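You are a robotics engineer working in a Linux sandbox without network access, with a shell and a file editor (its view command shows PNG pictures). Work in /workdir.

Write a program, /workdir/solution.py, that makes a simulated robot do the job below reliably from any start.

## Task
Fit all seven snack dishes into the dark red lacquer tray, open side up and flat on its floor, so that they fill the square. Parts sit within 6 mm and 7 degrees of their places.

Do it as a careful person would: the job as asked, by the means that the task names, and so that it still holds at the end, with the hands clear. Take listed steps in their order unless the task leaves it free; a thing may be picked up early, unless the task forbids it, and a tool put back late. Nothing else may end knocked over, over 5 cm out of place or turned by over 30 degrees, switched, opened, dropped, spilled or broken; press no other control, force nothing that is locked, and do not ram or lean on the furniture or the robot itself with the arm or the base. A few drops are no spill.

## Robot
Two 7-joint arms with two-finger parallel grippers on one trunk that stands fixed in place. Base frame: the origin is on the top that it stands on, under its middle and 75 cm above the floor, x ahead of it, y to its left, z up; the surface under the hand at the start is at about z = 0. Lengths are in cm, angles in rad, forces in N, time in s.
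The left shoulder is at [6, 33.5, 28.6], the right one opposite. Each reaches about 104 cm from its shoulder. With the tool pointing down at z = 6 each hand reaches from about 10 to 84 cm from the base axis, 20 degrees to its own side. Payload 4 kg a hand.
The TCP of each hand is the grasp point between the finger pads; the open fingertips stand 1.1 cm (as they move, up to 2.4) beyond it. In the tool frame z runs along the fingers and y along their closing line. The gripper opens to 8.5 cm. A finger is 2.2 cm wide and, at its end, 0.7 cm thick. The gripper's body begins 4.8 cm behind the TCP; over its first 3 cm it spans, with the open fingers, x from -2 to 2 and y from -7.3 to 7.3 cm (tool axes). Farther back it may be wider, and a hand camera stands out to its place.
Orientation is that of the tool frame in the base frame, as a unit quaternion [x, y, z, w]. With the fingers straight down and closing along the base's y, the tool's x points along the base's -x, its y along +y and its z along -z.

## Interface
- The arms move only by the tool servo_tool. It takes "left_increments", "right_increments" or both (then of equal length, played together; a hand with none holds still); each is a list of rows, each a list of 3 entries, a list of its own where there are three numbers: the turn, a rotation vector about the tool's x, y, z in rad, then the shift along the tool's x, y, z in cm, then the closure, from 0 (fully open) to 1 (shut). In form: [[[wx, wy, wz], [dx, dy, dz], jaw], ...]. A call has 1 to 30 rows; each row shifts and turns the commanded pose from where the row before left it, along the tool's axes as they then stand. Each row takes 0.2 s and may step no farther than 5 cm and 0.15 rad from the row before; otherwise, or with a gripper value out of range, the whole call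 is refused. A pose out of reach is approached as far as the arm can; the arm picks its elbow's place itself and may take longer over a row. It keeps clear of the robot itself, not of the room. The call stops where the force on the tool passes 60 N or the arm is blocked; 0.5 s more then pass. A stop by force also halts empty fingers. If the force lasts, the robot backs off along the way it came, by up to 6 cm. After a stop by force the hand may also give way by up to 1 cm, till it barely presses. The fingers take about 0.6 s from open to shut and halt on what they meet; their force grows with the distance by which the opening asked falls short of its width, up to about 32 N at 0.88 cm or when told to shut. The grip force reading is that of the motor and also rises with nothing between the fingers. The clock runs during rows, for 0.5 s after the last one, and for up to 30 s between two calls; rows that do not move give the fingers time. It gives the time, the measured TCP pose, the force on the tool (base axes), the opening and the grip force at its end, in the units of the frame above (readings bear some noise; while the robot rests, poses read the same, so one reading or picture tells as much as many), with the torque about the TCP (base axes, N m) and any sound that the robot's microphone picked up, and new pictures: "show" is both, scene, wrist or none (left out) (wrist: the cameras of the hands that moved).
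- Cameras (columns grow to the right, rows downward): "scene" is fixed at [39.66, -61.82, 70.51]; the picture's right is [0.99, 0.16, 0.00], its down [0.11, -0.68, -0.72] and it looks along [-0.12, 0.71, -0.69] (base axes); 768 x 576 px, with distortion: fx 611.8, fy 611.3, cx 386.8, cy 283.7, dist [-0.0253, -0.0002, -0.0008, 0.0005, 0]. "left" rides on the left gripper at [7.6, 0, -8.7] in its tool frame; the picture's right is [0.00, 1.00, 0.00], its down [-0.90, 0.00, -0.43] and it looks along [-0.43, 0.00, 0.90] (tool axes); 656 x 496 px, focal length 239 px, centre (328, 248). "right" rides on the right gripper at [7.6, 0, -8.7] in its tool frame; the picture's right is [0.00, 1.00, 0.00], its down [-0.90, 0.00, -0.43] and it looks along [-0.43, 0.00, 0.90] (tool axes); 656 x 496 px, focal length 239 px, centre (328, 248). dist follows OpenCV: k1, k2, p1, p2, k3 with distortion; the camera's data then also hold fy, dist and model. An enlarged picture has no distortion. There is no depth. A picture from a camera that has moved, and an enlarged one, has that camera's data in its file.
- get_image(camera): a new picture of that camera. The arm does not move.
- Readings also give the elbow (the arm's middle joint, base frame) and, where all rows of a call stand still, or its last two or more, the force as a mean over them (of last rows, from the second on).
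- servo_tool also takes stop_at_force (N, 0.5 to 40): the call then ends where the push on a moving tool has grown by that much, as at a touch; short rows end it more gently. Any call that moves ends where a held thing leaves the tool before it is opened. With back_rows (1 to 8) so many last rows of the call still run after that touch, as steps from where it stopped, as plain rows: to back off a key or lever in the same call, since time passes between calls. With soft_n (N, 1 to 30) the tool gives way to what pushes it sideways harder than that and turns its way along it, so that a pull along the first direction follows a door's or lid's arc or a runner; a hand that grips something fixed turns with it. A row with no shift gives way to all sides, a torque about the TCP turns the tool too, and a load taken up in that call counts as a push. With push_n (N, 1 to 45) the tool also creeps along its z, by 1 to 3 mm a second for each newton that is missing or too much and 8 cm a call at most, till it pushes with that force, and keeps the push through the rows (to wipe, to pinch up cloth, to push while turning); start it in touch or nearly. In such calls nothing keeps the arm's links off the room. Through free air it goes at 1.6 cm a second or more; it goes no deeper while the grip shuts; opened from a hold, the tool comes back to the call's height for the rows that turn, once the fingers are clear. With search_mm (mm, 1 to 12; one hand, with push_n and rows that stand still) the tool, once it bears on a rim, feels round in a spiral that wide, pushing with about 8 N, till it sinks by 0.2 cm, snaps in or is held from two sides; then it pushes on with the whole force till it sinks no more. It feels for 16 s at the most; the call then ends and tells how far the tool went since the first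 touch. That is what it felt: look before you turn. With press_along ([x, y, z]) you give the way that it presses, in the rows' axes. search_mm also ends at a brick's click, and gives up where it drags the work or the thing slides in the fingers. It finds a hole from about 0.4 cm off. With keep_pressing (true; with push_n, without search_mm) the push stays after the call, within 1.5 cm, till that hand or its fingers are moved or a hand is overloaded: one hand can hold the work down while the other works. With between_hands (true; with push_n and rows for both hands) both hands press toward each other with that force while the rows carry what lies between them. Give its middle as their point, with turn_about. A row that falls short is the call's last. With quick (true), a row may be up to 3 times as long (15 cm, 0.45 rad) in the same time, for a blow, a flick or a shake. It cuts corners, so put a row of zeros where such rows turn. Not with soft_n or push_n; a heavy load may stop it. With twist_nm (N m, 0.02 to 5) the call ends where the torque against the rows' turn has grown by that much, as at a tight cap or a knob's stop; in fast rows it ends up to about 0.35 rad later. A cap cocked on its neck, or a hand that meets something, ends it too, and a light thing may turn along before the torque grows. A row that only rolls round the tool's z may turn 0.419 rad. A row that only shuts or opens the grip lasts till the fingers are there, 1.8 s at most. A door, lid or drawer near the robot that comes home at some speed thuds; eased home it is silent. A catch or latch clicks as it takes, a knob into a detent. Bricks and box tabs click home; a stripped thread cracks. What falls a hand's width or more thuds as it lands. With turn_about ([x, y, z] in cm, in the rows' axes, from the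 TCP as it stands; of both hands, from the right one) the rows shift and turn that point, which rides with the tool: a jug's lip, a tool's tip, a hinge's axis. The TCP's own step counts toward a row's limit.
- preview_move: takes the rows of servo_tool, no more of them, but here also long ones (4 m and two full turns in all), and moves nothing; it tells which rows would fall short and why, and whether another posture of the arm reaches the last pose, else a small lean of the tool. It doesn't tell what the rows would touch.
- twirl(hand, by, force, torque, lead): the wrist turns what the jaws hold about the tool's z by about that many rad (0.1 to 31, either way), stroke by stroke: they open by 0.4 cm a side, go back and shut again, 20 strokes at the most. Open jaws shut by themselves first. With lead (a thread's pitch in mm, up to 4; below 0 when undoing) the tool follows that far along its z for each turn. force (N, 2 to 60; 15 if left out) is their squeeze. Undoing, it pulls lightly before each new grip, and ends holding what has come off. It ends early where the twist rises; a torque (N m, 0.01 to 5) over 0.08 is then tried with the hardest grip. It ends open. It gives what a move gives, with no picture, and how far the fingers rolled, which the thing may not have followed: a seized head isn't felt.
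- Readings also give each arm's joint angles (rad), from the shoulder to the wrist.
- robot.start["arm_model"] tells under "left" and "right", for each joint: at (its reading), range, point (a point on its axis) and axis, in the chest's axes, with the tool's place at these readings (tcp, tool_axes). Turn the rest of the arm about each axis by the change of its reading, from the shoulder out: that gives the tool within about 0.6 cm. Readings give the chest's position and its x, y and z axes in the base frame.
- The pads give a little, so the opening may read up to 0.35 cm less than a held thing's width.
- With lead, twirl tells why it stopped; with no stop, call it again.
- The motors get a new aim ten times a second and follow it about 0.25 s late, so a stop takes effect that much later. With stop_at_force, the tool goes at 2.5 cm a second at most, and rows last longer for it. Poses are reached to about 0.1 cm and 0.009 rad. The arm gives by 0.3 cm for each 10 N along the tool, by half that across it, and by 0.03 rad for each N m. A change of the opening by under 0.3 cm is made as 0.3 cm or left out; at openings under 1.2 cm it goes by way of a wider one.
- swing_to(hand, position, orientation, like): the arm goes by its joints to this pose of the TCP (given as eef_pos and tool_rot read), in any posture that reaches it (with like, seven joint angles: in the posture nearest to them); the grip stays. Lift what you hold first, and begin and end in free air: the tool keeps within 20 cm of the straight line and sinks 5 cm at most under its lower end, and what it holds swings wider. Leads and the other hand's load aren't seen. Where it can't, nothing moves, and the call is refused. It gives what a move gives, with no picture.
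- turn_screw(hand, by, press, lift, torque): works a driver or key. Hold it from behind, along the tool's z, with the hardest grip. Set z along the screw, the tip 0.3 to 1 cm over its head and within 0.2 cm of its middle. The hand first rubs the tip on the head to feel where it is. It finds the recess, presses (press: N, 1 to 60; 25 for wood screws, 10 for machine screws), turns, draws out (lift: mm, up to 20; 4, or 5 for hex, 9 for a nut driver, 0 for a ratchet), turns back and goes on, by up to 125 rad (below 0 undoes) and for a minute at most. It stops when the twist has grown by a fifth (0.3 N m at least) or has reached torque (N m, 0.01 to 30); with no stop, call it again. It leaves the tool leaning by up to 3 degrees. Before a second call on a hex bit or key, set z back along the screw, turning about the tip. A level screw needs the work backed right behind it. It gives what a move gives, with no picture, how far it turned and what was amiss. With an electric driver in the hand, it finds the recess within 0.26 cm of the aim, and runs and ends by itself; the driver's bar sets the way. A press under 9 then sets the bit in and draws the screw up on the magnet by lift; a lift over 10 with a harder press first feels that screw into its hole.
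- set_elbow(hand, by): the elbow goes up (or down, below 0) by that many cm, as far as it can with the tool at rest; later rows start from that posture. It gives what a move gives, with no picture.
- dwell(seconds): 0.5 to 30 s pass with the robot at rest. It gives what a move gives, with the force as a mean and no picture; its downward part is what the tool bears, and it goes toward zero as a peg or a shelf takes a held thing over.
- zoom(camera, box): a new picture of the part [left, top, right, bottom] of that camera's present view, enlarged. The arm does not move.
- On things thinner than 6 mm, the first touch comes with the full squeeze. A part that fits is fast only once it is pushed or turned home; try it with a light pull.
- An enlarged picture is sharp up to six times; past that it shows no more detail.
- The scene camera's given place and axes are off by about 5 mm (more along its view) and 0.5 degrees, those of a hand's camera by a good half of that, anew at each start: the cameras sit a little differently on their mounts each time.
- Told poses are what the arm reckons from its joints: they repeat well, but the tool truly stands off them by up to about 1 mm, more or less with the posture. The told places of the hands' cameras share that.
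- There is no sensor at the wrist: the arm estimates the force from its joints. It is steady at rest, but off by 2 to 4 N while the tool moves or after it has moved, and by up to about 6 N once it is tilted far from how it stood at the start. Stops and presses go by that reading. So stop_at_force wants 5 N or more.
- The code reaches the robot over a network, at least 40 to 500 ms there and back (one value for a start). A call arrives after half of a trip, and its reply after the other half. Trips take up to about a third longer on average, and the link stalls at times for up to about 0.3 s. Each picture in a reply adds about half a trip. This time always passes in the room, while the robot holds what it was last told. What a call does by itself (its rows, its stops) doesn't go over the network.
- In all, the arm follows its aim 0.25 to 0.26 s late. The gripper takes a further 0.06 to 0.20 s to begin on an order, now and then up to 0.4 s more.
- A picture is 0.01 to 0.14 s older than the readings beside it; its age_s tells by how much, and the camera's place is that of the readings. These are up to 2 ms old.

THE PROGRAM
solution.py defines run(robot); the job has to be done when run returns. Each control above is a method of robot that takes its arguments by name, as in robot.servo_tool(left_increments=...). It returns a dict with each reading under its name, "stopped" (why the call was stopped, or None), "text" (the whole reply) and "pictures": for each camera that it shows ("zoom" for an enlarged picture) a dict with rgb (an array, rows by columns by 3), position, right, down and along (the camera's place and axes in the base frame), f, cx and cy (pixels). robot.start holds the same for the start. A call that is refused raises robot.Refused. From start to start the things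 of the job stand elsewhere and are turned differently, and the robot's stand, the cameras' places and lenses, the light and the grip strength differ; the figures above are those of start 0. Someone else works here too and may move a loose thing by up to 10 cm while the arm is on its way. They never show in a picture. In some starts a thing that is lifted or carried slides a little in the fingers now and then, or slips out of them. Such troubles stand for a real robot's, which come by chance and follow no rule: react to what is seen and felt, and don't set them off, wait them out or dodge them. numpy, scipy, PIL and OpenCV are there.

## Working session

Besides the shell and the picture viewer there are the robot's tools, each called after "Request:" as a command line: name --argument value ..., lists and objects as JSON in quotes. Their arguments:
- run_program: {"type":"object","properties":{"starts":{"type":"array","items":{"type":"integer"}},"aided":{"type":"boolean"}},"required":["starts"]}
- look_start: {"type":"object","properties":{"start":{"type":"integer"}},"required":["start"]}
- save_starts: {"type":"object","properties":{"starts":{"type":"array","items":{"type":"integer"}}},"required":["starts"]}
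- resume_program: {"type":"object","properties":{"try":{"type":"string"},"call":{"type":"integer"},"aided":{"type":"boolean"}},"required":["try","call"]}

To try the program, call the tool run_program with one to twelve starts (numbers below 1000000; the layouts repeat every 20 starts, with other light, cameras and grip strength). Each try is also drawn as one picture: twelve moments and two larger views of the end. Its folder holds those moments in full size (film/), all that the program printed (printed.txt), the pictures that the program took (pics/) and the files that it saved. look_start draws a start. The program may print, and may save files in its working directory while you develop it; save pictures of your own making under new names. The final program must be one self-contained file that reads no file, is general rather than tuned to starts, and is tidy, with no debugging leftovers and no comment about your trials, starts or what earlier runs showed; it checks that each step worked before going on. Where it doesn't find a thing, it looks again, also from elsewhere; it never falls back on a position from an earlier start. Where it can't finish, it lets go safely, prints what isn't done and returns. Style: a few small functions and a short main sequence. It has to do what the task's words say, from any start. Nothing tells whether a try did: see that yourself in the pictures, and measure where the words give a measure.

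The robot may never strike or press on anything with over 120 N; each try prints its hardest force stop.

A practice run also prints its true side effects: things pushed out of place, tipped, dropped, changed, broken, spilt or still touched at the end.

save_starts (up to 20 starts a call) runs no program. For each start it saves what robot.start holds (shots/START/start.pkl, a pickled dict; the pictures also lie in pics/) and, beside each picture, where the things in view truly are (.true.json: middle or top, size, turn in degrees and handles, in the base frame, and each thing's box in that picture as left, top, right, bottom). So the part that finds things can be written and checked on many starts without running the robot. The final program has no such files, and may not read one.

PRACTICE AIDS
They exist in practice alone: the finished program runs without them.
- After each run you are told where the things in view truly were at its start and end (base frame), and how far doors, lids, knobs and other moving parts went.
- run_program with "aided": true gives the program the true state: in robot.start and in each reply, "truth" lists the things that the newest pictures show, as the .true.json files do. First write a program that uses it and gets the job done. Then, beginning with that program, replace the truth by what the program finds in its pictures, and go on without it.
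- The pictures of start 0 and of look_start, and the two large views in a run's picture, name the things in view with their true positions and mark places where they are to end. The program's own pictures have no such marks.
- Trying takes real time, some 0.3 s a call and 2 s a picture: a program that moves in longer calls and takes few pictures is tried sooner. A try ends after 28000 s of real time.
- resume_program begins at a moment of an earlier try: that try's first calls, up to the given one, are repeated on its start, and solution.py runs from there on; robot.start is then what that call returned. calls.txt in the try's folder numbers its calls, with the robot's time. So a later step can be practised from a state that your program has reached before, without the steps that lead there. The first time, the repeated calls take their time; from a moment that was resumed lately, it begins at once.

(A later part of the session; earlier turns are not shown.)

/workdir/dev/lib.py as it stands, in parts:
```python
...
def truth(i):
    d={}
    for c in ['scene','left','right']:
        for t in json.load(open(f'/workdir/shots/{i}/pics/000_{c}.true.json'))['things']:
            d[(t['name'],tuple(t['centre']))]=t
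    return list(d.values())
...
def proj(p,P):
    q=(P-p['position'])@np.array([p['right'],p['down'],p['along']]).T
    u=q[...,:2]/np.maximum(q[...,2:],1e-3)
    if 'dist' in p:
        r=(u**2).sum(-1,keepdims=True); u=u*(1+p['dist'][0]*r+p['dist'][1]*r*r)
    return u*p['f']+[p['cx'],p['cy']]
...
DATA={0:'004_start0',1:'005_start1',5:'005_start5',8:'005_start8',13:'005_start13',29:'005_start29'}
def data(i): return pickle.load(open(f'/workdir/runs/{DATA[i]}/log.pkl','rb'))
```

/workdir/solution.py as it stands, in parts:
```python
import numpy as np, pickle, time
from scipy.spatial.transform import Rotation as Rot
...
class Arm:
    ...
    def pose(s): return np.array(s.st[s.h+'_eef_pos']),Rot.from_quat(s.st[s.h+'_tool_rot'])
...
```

View /workdir/dev/m.png

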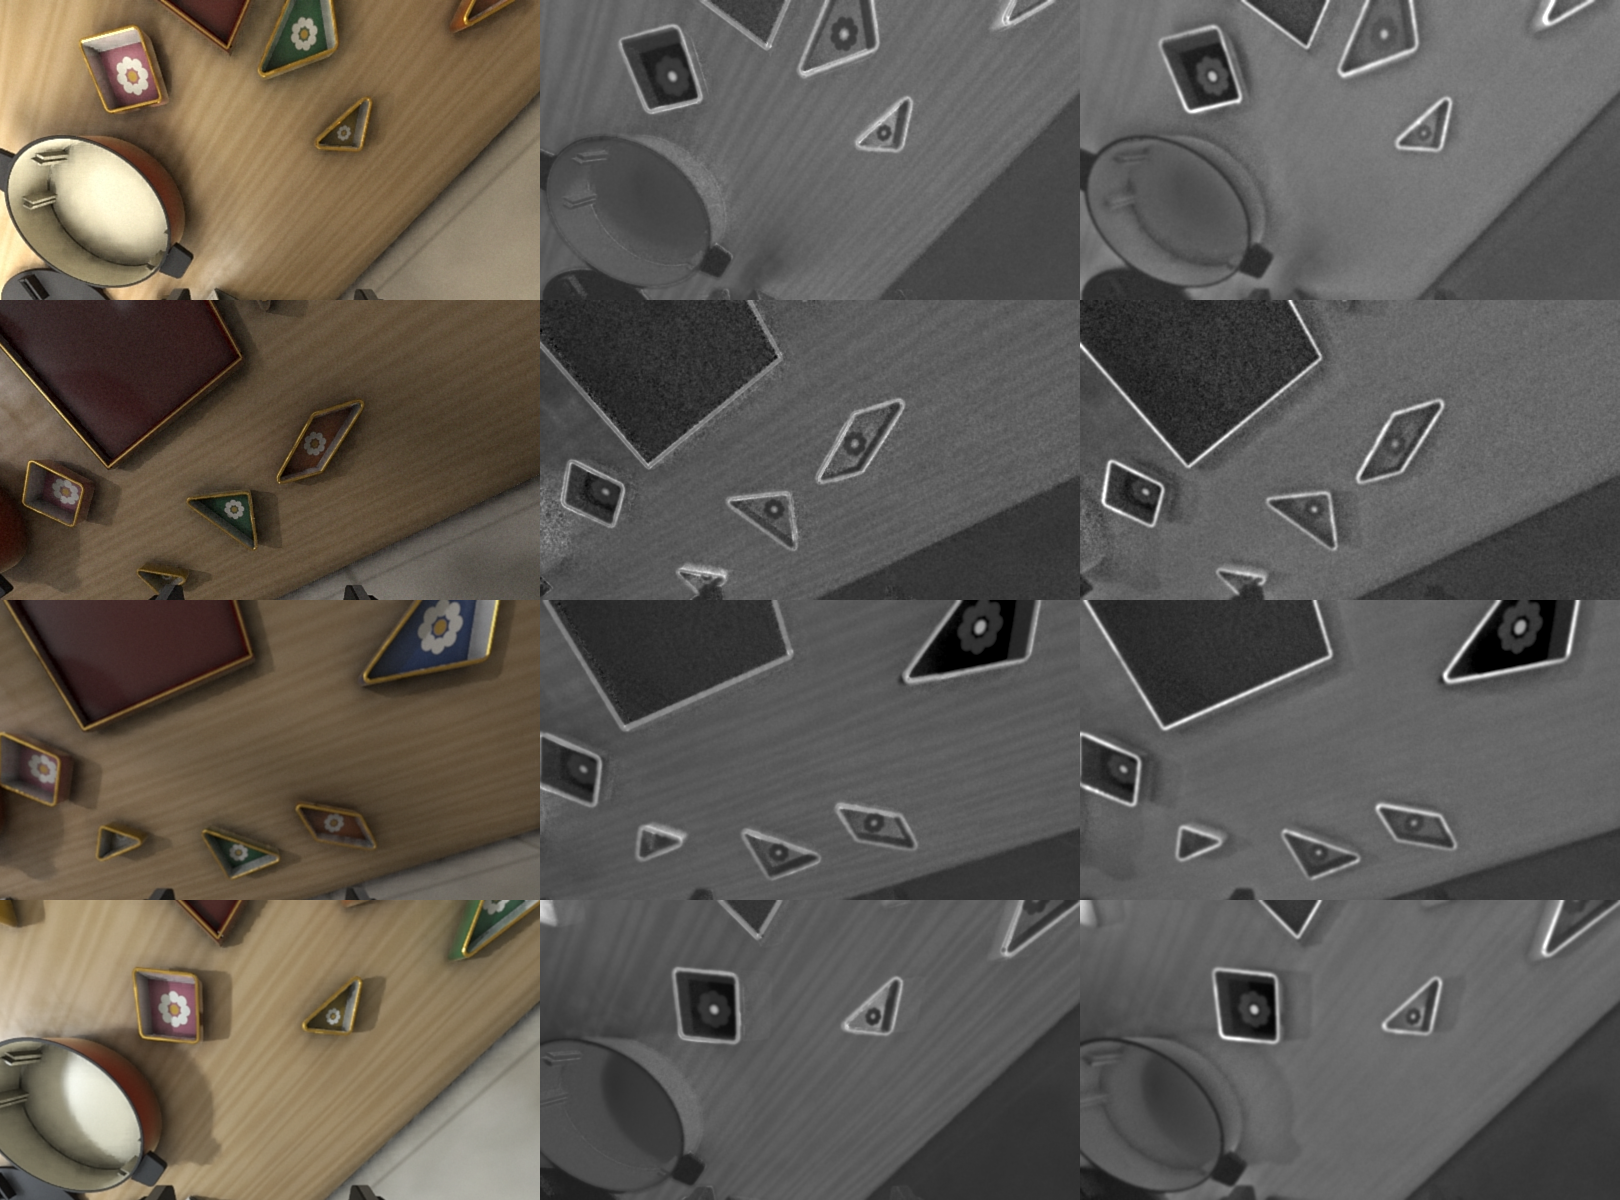

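```bash
cd /workdir/dev; cat > geo.py <<'E'
"""measure rim geometry by bundle adjustment (development only)"""
from lib import *
from scipy.spatial.transform import Rotation as Rot
from scipy.optimize import least_squares
U=5.2; s2=2**.5
POLY={'large':[(-2,0),(2,0),(0,2)],'medium':[(-s2,0),(s2,0),(0,s2)],'small':[(-1,0),(1,0),(0,1)],
 'square':[(0,0),(s2,0),(s2,s2),(0,s2)],'slanted':[(0,0),(2,0),(3,1),(1,1)],'mirror':[(1,0),(3,0),(2,1),(0,1)],'lacquer':[(0,0),(4,0),(4,4),(0,4)]}
def inset(P,d):
    t=np.roll(P,-1,0)-P; t/=np.linalg.norm(t,axis=1,keepdims=True); n=np.c_[t[:,1],-t[:,0]]; m=np.roll(n,1,0)
    return P-d*(n+m)/(1+(n*m).sum(1,keepdims=True))
def model(k,ins,h,N=14):
    P=np.array(POLY[k],float)*U; P-=P.mean(0); Q=inset(P,ins); C=inset(P,1.0 if k!='lacquer' else 0)
    pts=[];tan=[];side=[]
    for i in range(len(P)):
        a,b=Q[i],Q[(i+1)%len(P)]; t=(b-a)/np.linalg.norm(b-a)
        for u in np.linspace(0,1,N):
            c=C[i]+(C[(i+1)%len(P)]-C[i])*u; pts.append([*(a+t*((c-a)@t)),h]); tan.append([*t,0]); side.append(i)
    return np.array(pts),np.array(tan),np.array(side)
def feat(rgb,mode):
    g=cv2.GaussianBlur(rgb.astype(np.float32),(0,0),.6)
    if mode==1: return (g[...,1]-g[...,2])/(g[...,1]+g[...,2]+20)*2
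    if mode==2: return (g[...,1]-g[...,2])/(cv2.GaussianBlur(g[...,1],(0,0),12)+20)
    return (g[...,1]-g[...,2])/np.sqrt((g[...,1]+g[...,2]+20)*(cv2.GaussianBlur(g[...,1],(0,0),12)+20)/2)
def cam(p,c):
    R=np.array([p['right'],p['down'],p['along']]).T
    return p['position']+R@c[:3], R@Rot.from_rotvec(c[3:]).as_matrix()
def pix(p,c,P):
    C,R=cam(p,c); q=(P-C)@R
    return q[...,:2]/np.maximum(q[...,2:],1e-3)*p['f']+[p['cx']-OFF,p['cy']-OFF]
OFF=0.5
def world(pose,P,pt=True):
    return Rot.from_euler('z',pose[2]).apply(P)+(np.r_[pose[:2],0] if pt else 0)
def measure(p,F,c,P,T,rho,rng):
    C,R=cam(p,c); m=np.cross(T,P-C); m/=np.linalg.norm(m,axis=1,keepdims=True)
    s=np.arange(-rng-rho-.1,rng+rho+.1,.02)
    pr=0
    for a in (-.2,-.1,0,.1,.2):
        u=pix(p,c,P[:,None]+a*T[:,None]+s[None,:,None]*m[:,None]).astype(np.float32)
        pr=pr+cv2.remap(F,u[...,0],u[...,1],cv2.INTER_CUBIC)/5
    q=(pix(p,c,P)-[p['cx'],p['cy']])/p['f']*239.3+[328,248]
    u0=pix(p,c,P)
    ok=(u0>12).all(1)&(u0<[644,484]).all(1)&((q[:,1]<262+np.maximum(0,abs(q[:,0]-328)-HID)*.8))&((P-C)@R[:,2]>2)
    from scipy.ndimage import gaussian_filter1d as gf
    d=gf(pr,1.5,axis=1,order=1)/.02; k=int(round(rho/.02))
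    r=np.sqrt(np.maximum(d[:,:-2*k],0)*np.maximum(-d[:,2*k:],0)); j=r.argmax(1); ss=s[k:-k]
    ok&=(r.max(1)>.5)
    return ss[j],m,ok,pr,s
def solve(d,mode=3,verbose=True):
    global HID
    T=[t for t in d['truth'] if 'dish' in t['name'] or 'tray' in t['name']]
    kinds=[t['name'].split()[0] for t in T]; poses=[]
    for t,k in zip(T,kinds):
        P=np.array(POLY[k],float)*U; P-=P.mean(0); y=np.radians(t['yaw'])
        off=np.array([0,(P[:,1].max()+P[:,1].min())/2-(.17 if len(P)==3 else 0),0])
        poses.append([*(np.array(t['centre'])-Rot.from_euler('z',y).apply(off))[:2],y])
    L=[e for e in d['log'] if e['name'] in('cal','hover','low','survey')]
    for e in L: e['F']=feat(e['pic']['rgb'],mode)
    poses=np.array(poses); cams={'left':np.zeros(6),'right':np.zeros(6)}
    names=['large','medium','small','square','slanted','lacquer']
    geo=np.array([.27]*5+[-.55,2.7,1.8])
    # resolve the triangles' 180 degree ambiguity
    def mod(k,geo): return model(k,geo[names.index(k)],geo[7] if k=='lacquer' else geo[6])
    HID=130
    for i,k in enumerate(kinds):
        if len(POLY[k])==3:
            best=[]
            for fl in (0,1):
                t=T[i]; P=np.array(POLY[k],float)*U; P-=P.mean(0); y=np.radians(t['yaw'])+fl*np.pi
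                off=np.array([0,(P[:,1].max()+P[:,1].min())/2-.17,0]); ps=[*(np.array(t['centre'])-Rot.from_euler('z',y).apply(off))[:2],y]
                M,Tn,_=mod(k,geo); best.append((sum(measure(e['pic'],e['F'],cams[e['hand']],world(ps,M),world(ps,Tn,0),.15,.8)[2].sum() for e in L),ps))
            poses[i]=max(best)[1]
    for it,rng in enumerate([.9,.6,.3,.2,.15]):
        obs=[]
        for vi,e in enumerate(L):
            HID=130 if e['name'] in('cal','survey') else 55
            for i,k in enumerate(kinds):
                M,Tn,side=mod(k,geo); P=world(poses[i],M); Tw=world(poses[i],Tn,0); c=cams[e['hand']]
                s,m,ok,_,_=measure(e['pic'],e['F'],c,P,Tw,.1 if k=='lacquer' else .15,rng)
                C,R=cam(e['pic'],c); v=P-C; dist=np.linalg.norm(v,axis=1)
                ok&=(-v[:,2]/dist>.65)
                if ok.sum()<6: continue
                n=np.cross(Tw,v+s[:,None]*m); n/=np.linalg.norm(n,axis=1,keepdims=True)
                obs.append((vi,i,ok,(n@R)[ok],(.01+dist*.001)[ok]))
        def unpack(x): return {'left':x[:6],'right':x[6:12]},x[12:20],x[20:].reshape(-1,3)
        def res(x,raw=False):
            cs,g,ps=unpack(x); out=[]; W=[world(ps[i],mod(k,g)[0]) for i,k in enumerate(kinds)]; CC=[cam(e['pic'],cs[e['hand']]) for e in L]
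            for vi,i,ok,n,sg in obs:
                C,R=CC[vi]; out.append((((W[i][ok]-C)@R)*n).sum(1)/(1 if raw else sg))
            if raw: return out
            return np.concatenate(out+[x[:12]/np.tile([.3]*3+[.005]*3,2),[(g[7]-1.8)/.001]])
        x=least_squares(res,np.r_[cams['left'],cams['right'],geo,poses.ravel()],loss='soft_l1' if it<2 else 'cauchy',f_scale=2,x_scale='jac',max_nfev=15).x
        cams,geo,poses=unpack(x)
    r=res(x,True)
    print('geo',geo.round(3),'rms',np.median(abs(np.concatenate(r))).round(3),'cams',cams['left'].round(3),cams['right'].round(3))
    if verbose:
        for t,p in zip(T,poses): print('  ',t['name'],t['centre'],t['yaw'],p[:2].round(2),np.degrees(p[2]).round(1))
    return L,kinds,poses,cams,geo,mod
if __name__=='__main__':
    for i in DATA:
        out=solve(data(i),3,i==0)
        pickle.dump(out[1:5],open(f'geo{i}.pkl','wb'))
E
time python geo.py
```

```text
geo [ 0.253  0.258  0.26   0.257  0.242 -0.58   2.678  1.8  ] rms 0.024 cams [0.167 0.31  0.509 0.013 0.003 0.005] [-0.125 -0.084 -0.55   0.005 -0.006 -0.002]
   lacquer tray [29.1, -4.3, 0.9] -88.0 [29.11 -4.23] -88.3
   large triangular dish [40.6, 15.1, 1.4] 9.0 [40.93 13.59] 8.9
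   large triangular dish [47.3, 34.0, 1.4] 155.0 [48.05 35.47] 154.2
   small triangular dish [11.4, -15.5, 1.4] -21.0 [ 11.23 -16.11] -20.9
   square dish [31.8, -23.3, 1.4] 134.0 [ 31.85 -23.27] 134.5
   small triangular dish [57.3, -14.0, 1.4] -105.0 [ 56.62 -13.8 ] -104.6
   slanted dish [60.2, 7.1, 1.4] 106.0 [60.31  7.  ] 105.8
   medium triangular dish [47.1, -8.8, 1.4] -85.0 [46.04 -8.82] -84.3
geo [ 0.255  0.256  0.245  0.265  0.256 -0.583  2.669  1.8  ] rms 0.025 cams [-0.086 -0.089  0.032  0.003  0.    -0.004] [ 0.278  0.258 -0.088  0.007  0.004 -0.002]
geo [ 0.258  0.271  0.247  0.26   0.233 -0.591  2.682  1.8  ] rms 0.022 cams [-0.052  0.092 -0.018 -0.003 -0.001 -0.004] [ 0.247  0.067 -0.706  0.004 -0.004 -0.   ]
geo [ 0.249  0.265  0.275  0.268  0.265 -0.588  2.678  1.8  ] rms 0.022 cams [-0.113 -0.121  0.403  0.005  0.002 -0.002] [-0.054  0.032  0.015  0.001 -0.001 -0.009]
geo [ 0.258  0.258  0.252  0.254  0.266 -0.584  2.688  1.8  ] rms 0.022 cams [ 0.245  0.063  0.597  0.002  0.003 -0.003] [ 0.301  0.005 -0.02   0.004  0.005  0.002]
geo [ 0.256  0.259  0.259  0.26   0.231 -0.572  2.647  1.8  ] rms 0.024 cams [ 0.154 -0.245 -0.518  0.003  0.004  0.   ] [ 0.22   0.217  0.249  0.005  0.003 -0.001]
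real	0m39.589s
user	0m58.628s
sys	0m0.296s
```

```bash
mkdir -p /workdir/src; cd /workdir/src; cat > a_head.py <<'E'
"""Fits the seven tangram snack dishes into the lacquer tray.

Every dish and the tray carry a gold rim. The hand cameras find these rims and fit them to a
fraction of a millimetre. A dish is pinched by one wall, carried low, lined up with its
neighbours and the tray as seen in one picture, lowered, released and checked.
Lengths are in cm, angles in rad, and poses are 4 x 4 matrices in the base frame.
"""
from itertools import permutations, product

import cv2
import numpy as np
from scipy.ndimage import gaussian_filter1d
from scipy.optimize import minimize
from scipy.spatial.transform import Rotation

UNIT = 5.2                      # a quarter of the side of the tangram square
DISH_HEIGHT, DISH_INSET, DISH_WALL, DISH_ROUNDING = 2.8, 0.1, 0.31, 0.7
TRAY_FLOOR, TRAY_HEIGHT, TRAY_INNER, TRAY_OUTER = 0.7, 1.8, 10.7, 11.25
LAYOUT = [("large", [(0, 0), (4, 0), (2, 2)]),
          ("large", [(0, 4), (0, 0), (2, 2)]),
          ("medium", [(2, 4), (4, 2), (4, 4)]),
          ("small", [(4, 0), (4, 2), (3, 1)]),
          ("small", [(3, 3), (1, 3), (2, 2)]),
          ("square", [(2, 2), (3, 1), (4, 2), (3, 3)]),
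          ("slanted", [(1, 3), (3, 3), (2, 4), (0, 4)])]
E
cat > b_geom.py <<'E'


# ---------------------------------------------------------------- geometry

def frame(x=0.0, y=0.0, z=0.0, yaw=0.0):
    c, s = np.cos(yaw), np.sin(yaw)
    return np.array([[c, -s, 0, x], [s, c, 0, y], [0, 0, 1, z], [0, 0, 0, 1.0]])


def motion(delta):
    """Pose(s) from six numbers each: a shift and a rotation vector."""
    delta = np.asarray(delta, float)
    pose = np.tile(np.eye(4), delta.shape[:-1] + (1, 1))
    pose[..., :3, :3] = Rotation.from_rotvec(delta[..., 3:]).as_matrix()
    pose[..., :3, 3] = delta[..., :3]
    return pose


def difference(a, b):
    """The six numbers that lead from pose a to pose b, in the axes of a."""
    step = inv(a) @ b
    return np.r_[step[:3, 3], Rotation.from_matrix(step[:3, :3]).as_rotvec()]


def apply(pose, points):
    return points @ np.swapaxes(pose[..., :3, :3], -1, -2) + pose[..., None, :3, 3]


def raised(pose, height):
    return frame(z=height) @ pose


def heading(pose):
    return np.arctan2(-pose[..., 0, 1], pose[..., 1, 1])


def wrap(angle):
    return (angle + np.pi) % (2 * np.pi) - np.pi


def unit(v):
    return v / np.maximum(norm(v, axis=-1, keepdims=True), 1e-9)


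def at_height(xy, z):
    return np.concatenate([xy, np.full(xy.shape[:-1] + (1,), float(z))], axis=-1)


class Shape:
    """A convex dish or tray about the middle of its underside, with points along its gold rim."""

    def __init__(self, name, corners, inset=DISH_INSET, rounding=DISH_ROUNDING, height=DISH_HEIGHT,
                 rim_inset=0.257, rim_height=2.675, rim_radius=0.15):
        self.name, self.height, self.rim_radius = name, height, rim_radius
        self.cell = (np.array(corners) - np.mean(corners, axis=0)) * UNIT
        self.along = unit(np.roll(self.cell, -1, axis=0) - self.cell)
        self.out = self.along[:, ::-1] * [1, -1]
        self.reach = (self.cell * self.out).sum(1) - inset
        bisector = self.out + np.roll(self.out, 1, axis=0)
        core = self.cell - (inset + rounding) * bisector / (bisector * self.out).sum(1, keepdims=True)
        rim, tangents, outline, self.sides = [], [], [], []
        for a, b, along, out, before in zip(core, np.roll(core, -1, axis=0), self.along, self.out,
                                            np.roll(self.out, 1, axis=0)):
            line = np.linspace(a, b, int(np.clip(norm(b - a) / 0.5, 10, 24)))
            rim.append(line + out * (inset + rounding - rim_inset))
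            tangents.append(np.tile(along, (len(line), 1)))
            outline.append(a + rounding * unit(np.linspace(before, out, 7)[1:-1]))
            outline.append(line + out * rounding)
            self.sides.append(rim[-1][[0, -1]])
        self.rim = at_height(np.vstack(rim), rim_height)
        self.tangents = at_height(np.vstack(tangents), 0)
        self.outline = at_height(np.vstack(outline), 0)
        self.hull = np.vstack([self.outline, self.outline + [0, 0, height]])

    def distance(self, pose, points):
        """How far points lie outside the side walls (negative inside)."""
        return (apply(inv(pose), points)[..., :2] @ self.out.T - self.reach).max(-1)

    def hides(self, pose, points, eye, margin=0.3):
        """Which points, lower than this shape's top, lie behind it as seen from the eye."""
        points, eye = apply(inv(pose), points), apply(inv(pose), eye[None])
        faces = np.vstack([at_height(self.out, 0), [0, 0, 1], [0, 0, -1]])
        room = np.r_[self.reach + margin, self.height, 0] - points @ faces.T
        rate = (eye - points) @ faces.T + 1e-9
        enter = np.where(rate < 0, room / rate, 0).max(-1)
        leave = np.where(rate > 0, room / rate, 1).min(-1)
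        return (enter < leave) & (points[..., 2] < self.height - 0.5)


SHAPES = {name: Shape(name, corners) for name, corners in LAYOUT}
TRAY = Shape("tray", [(0, 0), (4, 0), (4, 4), (0, 4)], 2 * UNIT - TRAY_OUTER, 0.9, TRAY_HEIGHT,
             rim_inset=-0.583, rim_height=TRAY_HEIGHT, rim_radius=0.1)
E
cat > c_see.py <<'E'


# ---------------------------------------------------------------- seeing

FLAT = np.array([1.0, 1.0, 0.05, 0.003, 0.003, 0.2])    # leeway of a thing that stands on a surface
LOOSE = np.array([1.0, 1.0, 1.0, 0.2, 0.2, 0.2])        # leeway of a thing that may lie any way


class Camera:
    """A hand camera; `error` is its true pose relative to the told one."""

    def __init__(self):
        self.error = np.eye(4)


class View:
    """One picture of a hand camera."""

    def __init__(self, picture, camera):
        self.camera, self.told = camera, np.eye(4)
        self.told[:3, :3] = Rotation.from_matrix(
            np.c_[picture["right"], picture["down"], picture["along"]]).as_matrix()
        self.told[:3, 3] = picture["position"]
        self.focal, self.centre = picture["f"], np.array([picture["cx"], picture["cy"]]) - 0.5
        self.rgb = cv2.GaussianBlur(picture["rgb"].astype(np.float32), (0, 0), 0.6)
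        _, green, blue = cv2.split(self.rgb)
        light = cv2.GaussianBlur(green, (0, 0), 12)
        self.gold = (green - blue) / np.sqrt((green + blue + 20) * (light + 20) / 2)
        ridge = cv2.morphologyEx(cv2.GaussianBlur(self.gold, (0, 0), 0.7), cv2.MORPH_TOPHAT, np.ones((13, 13)))
        self.ridge = cv2.GaussianBlur(cv2.dilate(np.clip(ridge / 0.25 - 0.3, 0, 1), np.ones((3, 3))), (0, 0), 1)

    @property
    def pose(self):
        return self.told @ self.camera.error

    @property
    def eye(self):
        return self.pose[:3, 3]

    def rays(self, points):
        local = (points - self.eye) @ self.pose[:3, :3]
        return local[..., :2] / np.maximum(local[..., 2:], 1e-3)

    def pixels(self, points):
        return self.rays(points) * self.focal + self.centre

    def sample(self, image, points, how=cv2.INTER_LINEAR):
        pixels = np.clip(self.pixels(points), -9, 9999).astype(np.float32)
        return cv2.remap(image, pixels, None, how)

    def shows(self, points):
        """Which points lie within the picture and beside the nearly shut fingers."""
        rays = self.rays(points)
        pixels = rays * self.focal + self.centre
        inside = ((pixels > 6) & (pixels < np.array(self.gold.shape[::-1]) - 7)).all(-1)
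        side = abs(rays[..., 0])
        return inside & (rays[..., 1] < np.where(side < 0.27, 0.07, np.maximum(0.27, 0.72 * side - 0.06)))

    def ground(self, pixels, height):
        """Where the rays through these pixels meet a level plane."""
        rays = at_height((pixels - self.centre) / self.focal, 1) @ self.pose[:3, :3].T
        return self.eye + rays * (height - self.eye[2]) / np.minimum(rays[..., 2:], -1e-3)


class Rims:
    """The rim points of one or several things that move as one body."""

    def __init__(self, parts):
        self.parts = parts
        self.points = np.vstack([apply(pose, shape.rim) for shape, pose in parts])
        self.tangents = np.vstack([shape.tangents @ pose[:3, :3].T for shape, pose in parts])
        self.radii = np.concatenate([np.full(len(shape.rim), shape.rim_radius) for shape, _ in parts])

    def visible(self, view, pose, others):
        points = apply(pose, self.points)
        seen = view.shows(points) & (unit(view.eye - points)[:, 2] > 0.45)
        for shape, place in [(s, pose @ p) for s, p in self.parts if s is not TRAY] + list(others):
            seen &= ~shape.hides(place, points, view.eye)
        return seen


def trace(view, points, tangents, radii, span):
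    """Seeks the gold band across each rim point; gives the way across, its offset and its contrast."""
    across = unit(np.cross(tangents, points - view.eye))
    step = 0.025
    offsets = np.arange(-round(span / step) - 12, round(span / step) + 13) * step
    lines = points[:, None] + offsets[:, None] * across[:, None]
    profile = sum(view.sample(view.gold, lines + shift * tangents[:, None], cv2.INTER_CUBIC)
                  for shift in (-0.18, -0.06, 0.06, 0.18)) / 4
    slope = gaussian_filter1d(profile, 1.5, axis=1, order=1) / step
    middles = np.arange(12, len(offsets) - 12)
    width = np.round(radii / step).astype(int)[:, None]
    rise = np.maximum(np.take_along_axis(slope, middles - width, 1), 0)
    fall = np.maximum(-np.take_along_axis(slope, middles + width, 1), 0)
    band = np.sqrt(rise * fall) + 0.1 * (rise + fall)
    best = (band * (1 - 0.3 * (offsets[middles] / span) ** 2)).argmax(1)
    sharpness = np.minimum(view.focal / norm(points - view.eye, axis=1), 15) / 15
    return across, offsets[middles][best], band[np.arange(len(best)), best] / sharpness


def observe(view, rims, pose, others, span):
    """The rim points that a view shows, each with the plane through the camera that holds it."""
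    seen = rims.visible(view, pose, others)
    if not seen.any():
        return np.zeros((0, 3)), np.zeros((0, 3)), 0
    points, tangents = apply(pose, rims.points[seen]), rims.tangents[seen] @ pose[:3, :3].T
    across, offsets, contrast = trace(view, points, tangents, rims.radii[seen], span)
    planes = unit(np.cross(tangents, points + offsets[:, None] * across - view.eye)) @ view.pose[:3, :3]
    return rims.points[seen][contrast > 0.6], planes[contrast > 0.6], seen.sum()


def equations(view, pose, points, planes):
    """Distances of rim points from their planes, their spread, and their rates with body and camera."""
    relative = inv(view.pose) @ pose
    in_camera, in_body = apply(relative, points), planes @ relative[:3, :3]
    rates = np.c_[in_body, np.cross(points, in_body), -planes, -np.cross(in_camera, planes)]
    return (in_camera * planes).sum(1), 0.015 + 0.25 * norm(in_camera, axis=1) / view.focal, rates


def fit(views, rims, guess, leeway, others=(), spans=(0.5, 0.25, 0.15), calibrate=False):
    """Fits a body's pose to the views; gives it with the share of the visible rim that agrees."""
    camera, pose = views[0].camera, guess
    weights = 1 / np.r_[leeway, [0.5] * 3, [0.01] * 3] ** 2
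    free = 12 if calibrate else 6
    for span in spans:
        observations = [observe(view, rims, pose, others, span) for view in views]
        for tolerance in (span / 2, span / 4, 0, 0):
            errors, spread, rates = map(np.concatenate, zip(*(
                equations(view, pose, points, planes) for view, (points, planes, _) in zip(views, observations))))
            trust = 0.25 / spread ** 2 / (1 + (errors / np.maximum(1.5 * spread, tolerance)) ** 2)
            drift = np.r_[difference(guess, pose), difference(np.eye(4), camera.error)]
            matrix = rates.T @ (rates * trust[:, None]) + np.diag(weights)
            step = -np.linalg.solve(matrix[:free, :free], (rates.T @ (errors * trust) + weights * drift)[:free])
            pose = pose @ motion(step[:6])
            if calibrate:
                camera.error = camera.error @ motion(step[6:])
    agree = abs(errors) < 2.5 * spread
    pinned = np.linalg.eigvalsh(rates[agree, :2].T @ rates[agree, :2])[0] > 1.5
    return pose, pinned * agree.sum() / max(sum(count for _, _, count in observations), 15)


def promising(view, rims, poses, count, least=0.4):
    """The few poses, well apart, whose rims fall best on gold lines."""
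    points = apply(poses, rims.points[::2])
    shown = view.shows(points)
    ridge = np.vstack([view.sample(view.ridge, points[i:i + 9999]) for i in range(0, len(points), 9999)])
    scores = ((ridge * shown).sum(1) + 0.3 * (~shown).sum(1)) / shown.shape[1]
    chosen = []
    while len(chosen) < count and scores.max() > least:
        best = scores.argmax()
        chosen.append(poses[best])
        scores[norm(points[:, ::5] - points[best, ::5], axis=2).max(1) < 0.6] = 0
    return chosen


def candidates(view, shape, level):
    """Level poses that lay one side of the shape along a straight gold edge of the picture."""
    edges = cv2.createLineSegmentDetector().detect(np.clip(view.gold * 170 + 40, 0, 255).astype(np.uint8))[0]
    poses = []
    for pixels in [] if edges is None else edges.reshape(-1, 2, 2):
        a, b = view.ground(pixels, level + shape.rim[0, 2])
        length, line = norm(b - a), np.linspace(a, b, 8)
        if not 2 < length < 25 or norm(a - view.eye) > 90 or view.sample(view.ridge, line[None]).mean() < 0.3:
            continue
        edge = frame(*(a + b)[:2] / 2, level, np.arctan2(*(b - a)[1::-1]))
        for (start, end), along in zip(shape.sides, shape.along):
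            side = inv(frame(*(start + end) / 2, 0, np.arctan2(*along[::-1])))
            play = (norm(end - start) - length) / 2 + 1.2
            poses += [edge @ frame(shift, -shape.rim_radius) @ side for shift in np.arange(-play, play, 0.3)]
    return np.array(poses)


def detect(view, shape, level=0.0, leeway=FLAT, others=(), count=8):
    """All things of this shape that the view shows, best first, as (share, pose)."""
    rims, poses, found = Rims([(shape, np.eye(4))]), candidates(view, shape, level), []
    for guess in promising(view, rims, poses, count) if len(poses) else []:
        pose, share = fit([view], rims, guess, leeway, others, spans=(0.7, 0.4, 0.25))
        found.append((share * min(1, 0.5 + 0.6 * rims.visible(view, pose, others).mean()), pose))
    return sorted(found, key=lambda item: -item[0])
E
sed -i 's/^import numpy as np$/import numpy as np\nfrom numpy.linalg import inv, norm/' a_head.py
cat > ../dev/build.sh <<'E'
#!/bin/bash
cd /workdir/src; cat [a-z]_*.py > ../dev/sol.py
E
chmod +x ../dev/build.sh; ../dev/build.sh; cd ../dev; cat > t3.py <<'E'
from lib import *
from sol import *
import time,sys
def cellpose(k,p):
    # geo.py pose -> pose of sol's shape
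    from geo import POLY,U
    P=np.array(POLY[k],float)*U; P-=P.mean(0); sh=TRAY if k=='lacquer' else SHAPES[k]
    for s in range(len(P)):
        Q=np.roll(P,-s,0); a=np.arctan2(*(Q[1]-Q[0])[::-1])-np.arctan2(*sh.along[0][::-1])
        if np.allclose(apply(frame(yaw=a),at_height(sh.cell,0))[:,:2],Q,atol=1e-3): return sh,frame(p[0],p[1],0,p[2]+a)
    raise Exception('chirality '+k)
def gt(i):
    kinds,poses,cams,geo=pickle.load(open(f'geo{i}.pkl','rb'))
    C={}
    for h in cams: C[h]=Camera(); C[h].error=motion(cams[h])
    return [cellpose(k,p) for k,p in zip(kinds,poses)],C
def perr(sh,a,b):
    A=apply(a,at_height(sh.cell,0)); B=apply(b,at_height(sh.cell,0))
    return min(norm(np.roll(A,s,0)-B,axis=1).max() for s in range(len(A)))
if __name__=='__main__':
  for i in DATA:
    G,C=gt(i); d=data(i); tp=[];fp=[];miss=[];t0=time.time();nv=0;errs=[]
    for e in d['log']:
        if e['name']=='lowzoom': continue
        v=View(e['pic'],C[e['hand']]); nv+=1
        for sh in list(SHAPES.values())+[TRAY]:
            F=detect(v,sh)
            for s,p in F:
                if not any(g is sh and perr(sh,p,q)<.7 for g,q in G): fp.append((round(s,2),sh.name,e['name'],p[:2,3].round().tolist()))
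            for g,q in G:
                if g is sh:
                    vis=Rims([(sh,np.eye(4))]).visible(v,q,[]).mean()
                    if vis>.8:
                        b=max([(s,perr(sh,p,q)) for s,p in F if perr(sh,p,q)<.7],default=(0,0))
                        tp.append((round(b[0],2),sh.name,e['name'],round(unit(v.eye-q[:3,3])[2],2))); errs.append(b[1])
    print(i,'time/view',round((time.time()-t0)/nv,2),'n',len(tp),'err',np.percentile(errs,[50,90,100]).round(2))
    print('  worst true',[tuple(map(str,x)) for x in sorted(tp)[:6]]); print('  best false',[tuple(map(str,x)) for x in sorted(fp)[::-1][:5]])
E
time python t3.py
```

```text
Traceback (most recent call last):
  File "/workdir/dev/t3.py", line 22, in <module>
    G,C=gt(i); d=data(i); tp=[];fp=[];miss=[];t0=time.time();nv=0;errs=[]
        ~~^^^
  File "/workdir/dev/t3.py", line 16, in gt
    return [cellpose(k,p) for k,p in zip(kinds,poses)],C
            ~~~~~~~~^^^^^
  File "/workdir/dev/t3.py", line 11, in cellpose
    raise Exception('chirality '+k)
Exception: chirality slanted

real	0m0.516s
user	0m0.555s
sys	0m0.059s
```

```bash
cd /workdir/src; python - <<'E'
s=open('a_head.py').read()
i=s.index('LAYOUT =')
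s=s[:i]+'''LAYOUT = [("large", [(0, 0), (4, 0), (2, 2)]),
          ("large", [(4, 0), (4, 4), (2, 2)]),
          ("medium", [(0, 2), (2, 4), (0, 4)]),
          ("small", [(0, 2), (0, 0), (1, 1)]),
          ("small", [(3, 3), (1, 3), (2, 2)]),
          ("square", [(1, 1), (2, 2), (1, 3), (0, 2)]),
          ("slanted", [(1, 3), (3, 3), (4, 4), (2, 4)])]
'''
open('a_head.py','w').write(s)
E
../dev/build.sh; cd ../dev; time python t3.py
```

```text
0 time/view 0.36 n 34 err [0.05 0.18 0.3 ]
  worst true [('0', 'medium', 'survey', '0.72'), ('0', 'slanted', 'cal', '0.58'), ('0', 'slanted', 'hover', '0.71'), ('0', 'slanted', 'survey', '0.7'), ('0', 'slanted', 'survey', '0.93'), ('0', 'slanted', 'survey', '0.94')]
  best false [('0.88', 'small', 'cal', '[36.0, 12.0]'), ('0.88', 'small', 'cal', '[36.0, 12.0]'), ('0.86', 'small', 'hover', '[39.0, -13.0]'), ('0.82', 'small', 'survey', '[53.0, 34.0]'), ('0.82', 'medium', 'hover', '[44.0, 13.0]')]
1 time/view 0.3 n 36 err [0.05 0.12 0.37]
  worst true [('0', 'medium', 'survey', '0.63'), ('0', 'slanted', 'cal', '0.62'), ('0', 'slanted', 'hover', '0.87'), ('0', 'slanted', 'hover', '0.96'), ('0', 'slanted', 'low', '0.78'), ('0', 'slanted', 'survey', '0.78')]
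  best false [('0.86', 'medium', 'hover', '[38.0, 18.0]'), ('0.85', 'medium', 'low', '[31.0, 17.0]'), ('0.83', 'medium', 'hover', '[46.0, 34.0]'), ('0.83', 'medium', 'hover', '[46.0, 34.0]'), ('0.83', 'large', 'hover', '[38.0, -10.0]')]
5 time/view 0.36 n 39 err [0.05 0.11 0.18]
  worst true [('0', 'medium', 'survey', '0.63'), ('0', 'slanted', 'cal', '0.65'), ('0', 'slanted', 'hover', '0.92'), ('0', 'slanted', 'hover', '0.95'), ('0', 'slanted', 'low', '0.85'), ('0', 'slanted', 'survey', '0.79')]
  best false [('0.86', 'medium', 'low', '[27.0, 14.0]'), ('0.85', 'medium', 'low', '[27.0, 13.0]'), ('0.84', 'small', 'survey', '[59.0, -3.0]'), ('0.83', 'small', 'hover', '[40.0, 6.0]'), ('0.83', 'large', 'hover', '[38.0, -10.0]')]
8 time/view 0.28 n 43 err [0.05 0.13 0.24]
  worst true [('0', 'large', 'survey', '0.55'), ('0', 'large', 'survey', '0.96'), ('0', 'slanted', 'cal', '0.77'), ('0', 'slanted', 'cal', '0.8'), ('0', 'slanted', 'hover', '0.71'), ('0', 'slanted', 'hover', '0.9')]
  best false [('0.86', 'small', 'cal', '[28.0, 26.0]'), ('0.86', 'small', 'cal', '[28.0, 26.0]'), ('0.84', 'small', 'cal', '[28.0, 26.0]'), ('0.84', 'small', 'cal', '[28.0, 26.0]'), ('0.82', 'medium', 'hover', '[38.0, -8.0]')]
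13 time/view 0.25 n 29 err [0.05 0.14 0.19]
  worst true [('0', 'slanted', 'survey', '0.69'), ('0', 'slanted', 'survey', '0.92'), ('0', 'slanted', 'survey', '0.92'), ('0', 'small', 'cal', '0.66'), ('0', 'small', 'cal', '0.66'), ('0', 'tray', 'survey', '0.83')]
  best false [('0.86', 'small', 'survey', '[62.0, 8.0]'), ('0.86', 'small', 'survey', '[62.0, 8.0]'), ('0.85', 'small', 'survey', '[62.0, 9.0]'), ('0.84', 'small', 'low', '[39.0, 41.0]'), ('0.82', 'large', 'cal', '[23.0, 28.0]')]
29 time/view 0.28 n 31 err [0.05 0.16 0.4 ]
  worst true [('0', 'medium', 'cal', '0.6'), ('0', 'medium', 'survey', '0.55'), ('0', 'slanted', 'cal', '0.75'), ('0', 'slanted', 'cal', '0.77'), ('0', 'slanted', 'hover', '0.95'), ('0', 'slanted', 'survey', '0.64')]
  best false [('0.89', 'large', 'hover', '[35.0, -8.0]'), ('0.84', 'medium', 'cal', '[26.0, 21.0]'), ('0.84', 'medium', 'cal', '[26.0, 21.0]'), ('0.82', 'small', 'low', '[25.0, 19.0]'), ('0.81', 'large', 'survey', '[23.0, 25.0]')]
real	0m39.959s
user	0m40.032s
sys	0m0.528s
```

```bash
cd /workdir/dev; cat > t4.py <<'E'
from lib import *
from sol import *
M=Shape('m',[(1, 3), (3, 3), (2, 4), (0, 4)])
for i in range(20):
    s=start(i); t=[t for t in truth(i) if 'slanted' in t['name']][0]; r=[]
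    for sh in (SHAPES['slanted'],M):
        b=0
        for c in ('left','right'):
            v=View(s['pictures'][c],Camera())
            b=max([b]+[sc for sc,p in detect(v,sh,leeway=FLAT*[1,1,10,1,1,1]) if norm(p[:2,3]-t['centre'][:2])<1.5])
        r.append(round(float(b),2))
    print(i,r,end='; ')
E
python t4.py
```

```text
0 [0.0, 0.0]; 1 [0.42, 1.0]; 2 [0.0, 1.0]; 3 [0.0, 1.0]; 4 [0.0, 1.0]; 5 [0.0, 0.96]; 6 [0.0, 0.0]; 7 [0.0, 1.0]; 8 [0.0, 0.94]; 9 [0.0, 0.98]; 10 [0.0, 1.0]; 11 [0.0, 0.0]; 12 [0.0, 1.0]; 13 [0.0, 0.96]; 14 [0.0, 1.0]; 15 [0.0, 1.0]; 16 [0.0, 0.96]; 17 [0.0, 0.98]; 18 [0.0, 0.0]; 19 [0.0, 1.0]; 
```

```bash
cd /workdir/src; python - <<'E'
s=open('a_head.py').read()
i=s.index('LAYOUT =')
s=s[:i]+'''LAYOUT = [("large", [(0, 0), (4, 0), (2, 2)]),
          ("large", [(0, 4), (0, 0), (2, 2)]),
          ("medium", [(2, 4), (4, 2), (4, 4)]),
          ("small", [(4, 0), (4, 2), (3, 1)]),
          ("small", [(3, 3), (1, 3), (2, 2)]),
          ("square", [(2, 2), (3, 1), (4, 2), (3, 3)]),
          ("slanted", [(1, 3), (3, 3), (2, 4), (0, 4)])]
'''
open('a_head.py','w').write(s)
E
../dev/build.sh; cd ../dev; sed -i "s/'slanted':\[(0,0),(2,0),(3,1),(1,1)\]/'slanted':[(1,0),(3,0),(2,1),(0,1)]/" geo.py; python geo.py | grep geo | cut -c1-80
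cat > t5.py <<'E'
from t3 import *
import collections
S=collections.defaultdict(list); ims=[]
for i in DATA:
    G,C=gt(i); d=data(i)
    for e in d['log']:
        if e['name']=='lowzoom': continue
        v=View(e['pic'],C[e['hand']])
        ch=np.log((v.rgb[...,:2]+4)/(v.rgb[...,1:]+4))
        for g,q in G:
            if Rims([(g,np.eye(4))]).visible(v,q,[]).mean()<.7: continue
            xy=np.mgrid[-10:10:.3,-10:10:.3].reshape(2,-1).T; P=at_height(xy,.45 if g is not TRAY else .7)
            P=P[g.distance(np.eye(4),P)<-.6]; W=apply(q,P); top=W+(v.eye-W)*((2.8-W[:,2:])/(v.eye[2]-W[:,2:]))
            W=W[(g.distance(q,top)<-.55)&v.shows(W)]
            if len(W)<5: continue
            c=v.sample(ch,W[None])[0]; rgb=v.sample(v.rgb,W[None])[0]
            k=rgb[:,2]<=np.percentile(rgb[:,2],50)
            S[g.name].append(np.median(c[k],0))
            if e['name']=='low' and norm(q[:2,3]-e['pose'][0][:2])<3 and i in(0,8):
                X=np.mgrid[-6:6:.04,-6:6:.04].transpose(1,2,0); ims.append(v.sample(v.rgb,apply(q,at_height(X,.45).reshape(-1,3)).reshape(300,300,3)))
        S['wood'].append(np.median(ch[:250].reshape(-1,2),0))
for k,a in S.items(): print(k,len(a),np.percentile(a,[0,5,50,95,100],axis=0).T.round(2).tolist())
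ims=ims[:10]; cv2.imwrite('m.png',np.vstack([np.hstack(ims[:5]),np.hstack(ims[5:10])])[...,::-1].astype(np.uint8))
E
python t5.py
```

```text
geo [ 0.251  0.257  0.261  0.257  0.23  -0.58   2.673  1.8  ] rms 0.024 cams [0.
geo [ 0.256  0.257  0.245  0.263  0.242 -0.582  2.66   1.8  ] rms 0.024 cams [-0
geo [ 0.258  0.27   0.248  0.26   0.24  -0.591  2.679  1.8  ] rms 0.021 cams [-0
geo [ 0.248  0.261  0.274  0.268  0.268 -0.589  2.67   1.8  ] rms 0.022 cams [-0
geo [ 0.258  0.257  0.251  0.253  0.253 -0.586  2.689  1.8  ] rms 0.022 cams [ 0
geo [ 0.256  0.257  0.26   0.259  0.251 -0.573  2.64   1.8  ] rms 0.024 cams [ 0
square 47 [[0.29, 0.31, 0.38, 0.43, 0.45], [-0.07, -0.06, -0.03, 0.03, 0.04]]
small 55 [[0.08, 0.12, 0.18, 0.24, 0.25], [0.22, 0.33, 0.56, 0.79, 0.85]]
wood 130 [[0.12, 0.13, 0.18, 0.22, 0.27], [0.15, 0.2, 0.27, 0.33, 0.35]]
tray 24 [[0.42, 0.47, 0.58, 0.72, 0.77], [0.05, 0.05, 0.09, 0.18, 0.19]]
medium 40 [[-0.37, -0.35, -0.25, -0.16, -0.14], [0.18, 0.21, 0.27, 0.36, 0.39]]
slanted 36 [[0.29, 0.36, 0.44, 0.53, 0.54], [0.25, 0.26, 0.37, 0.51, 0.54]]
large 50 [[-0.15, -0.14, -0.1, -0.05, -0.03], [-0.31, -0.29, -0.22, -0.15, -0.1]]Traceback (most recent call last):
  File "/workdir/dev/t5.py", line 23, in <module>
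    ims=ims[:10]; cv2.imwrite('m.png',np.vstack([np.hstack(ims[:5]),np.hstack(ims[5:10])])[...,::-1].astype(np.uint8))
                                                                    ~~~~~~~~~^^^^^^^^^^^
    return _nx.concatenate(arrs, 1, dtype=dtype, casting=casting)
           ~~~~~~~~~~~~~~~^^^^^^^^^^^^^^^^^^^^^^^^^^^^^^^^^^^^^^^
ValueError: need at least one array to concatenate
```

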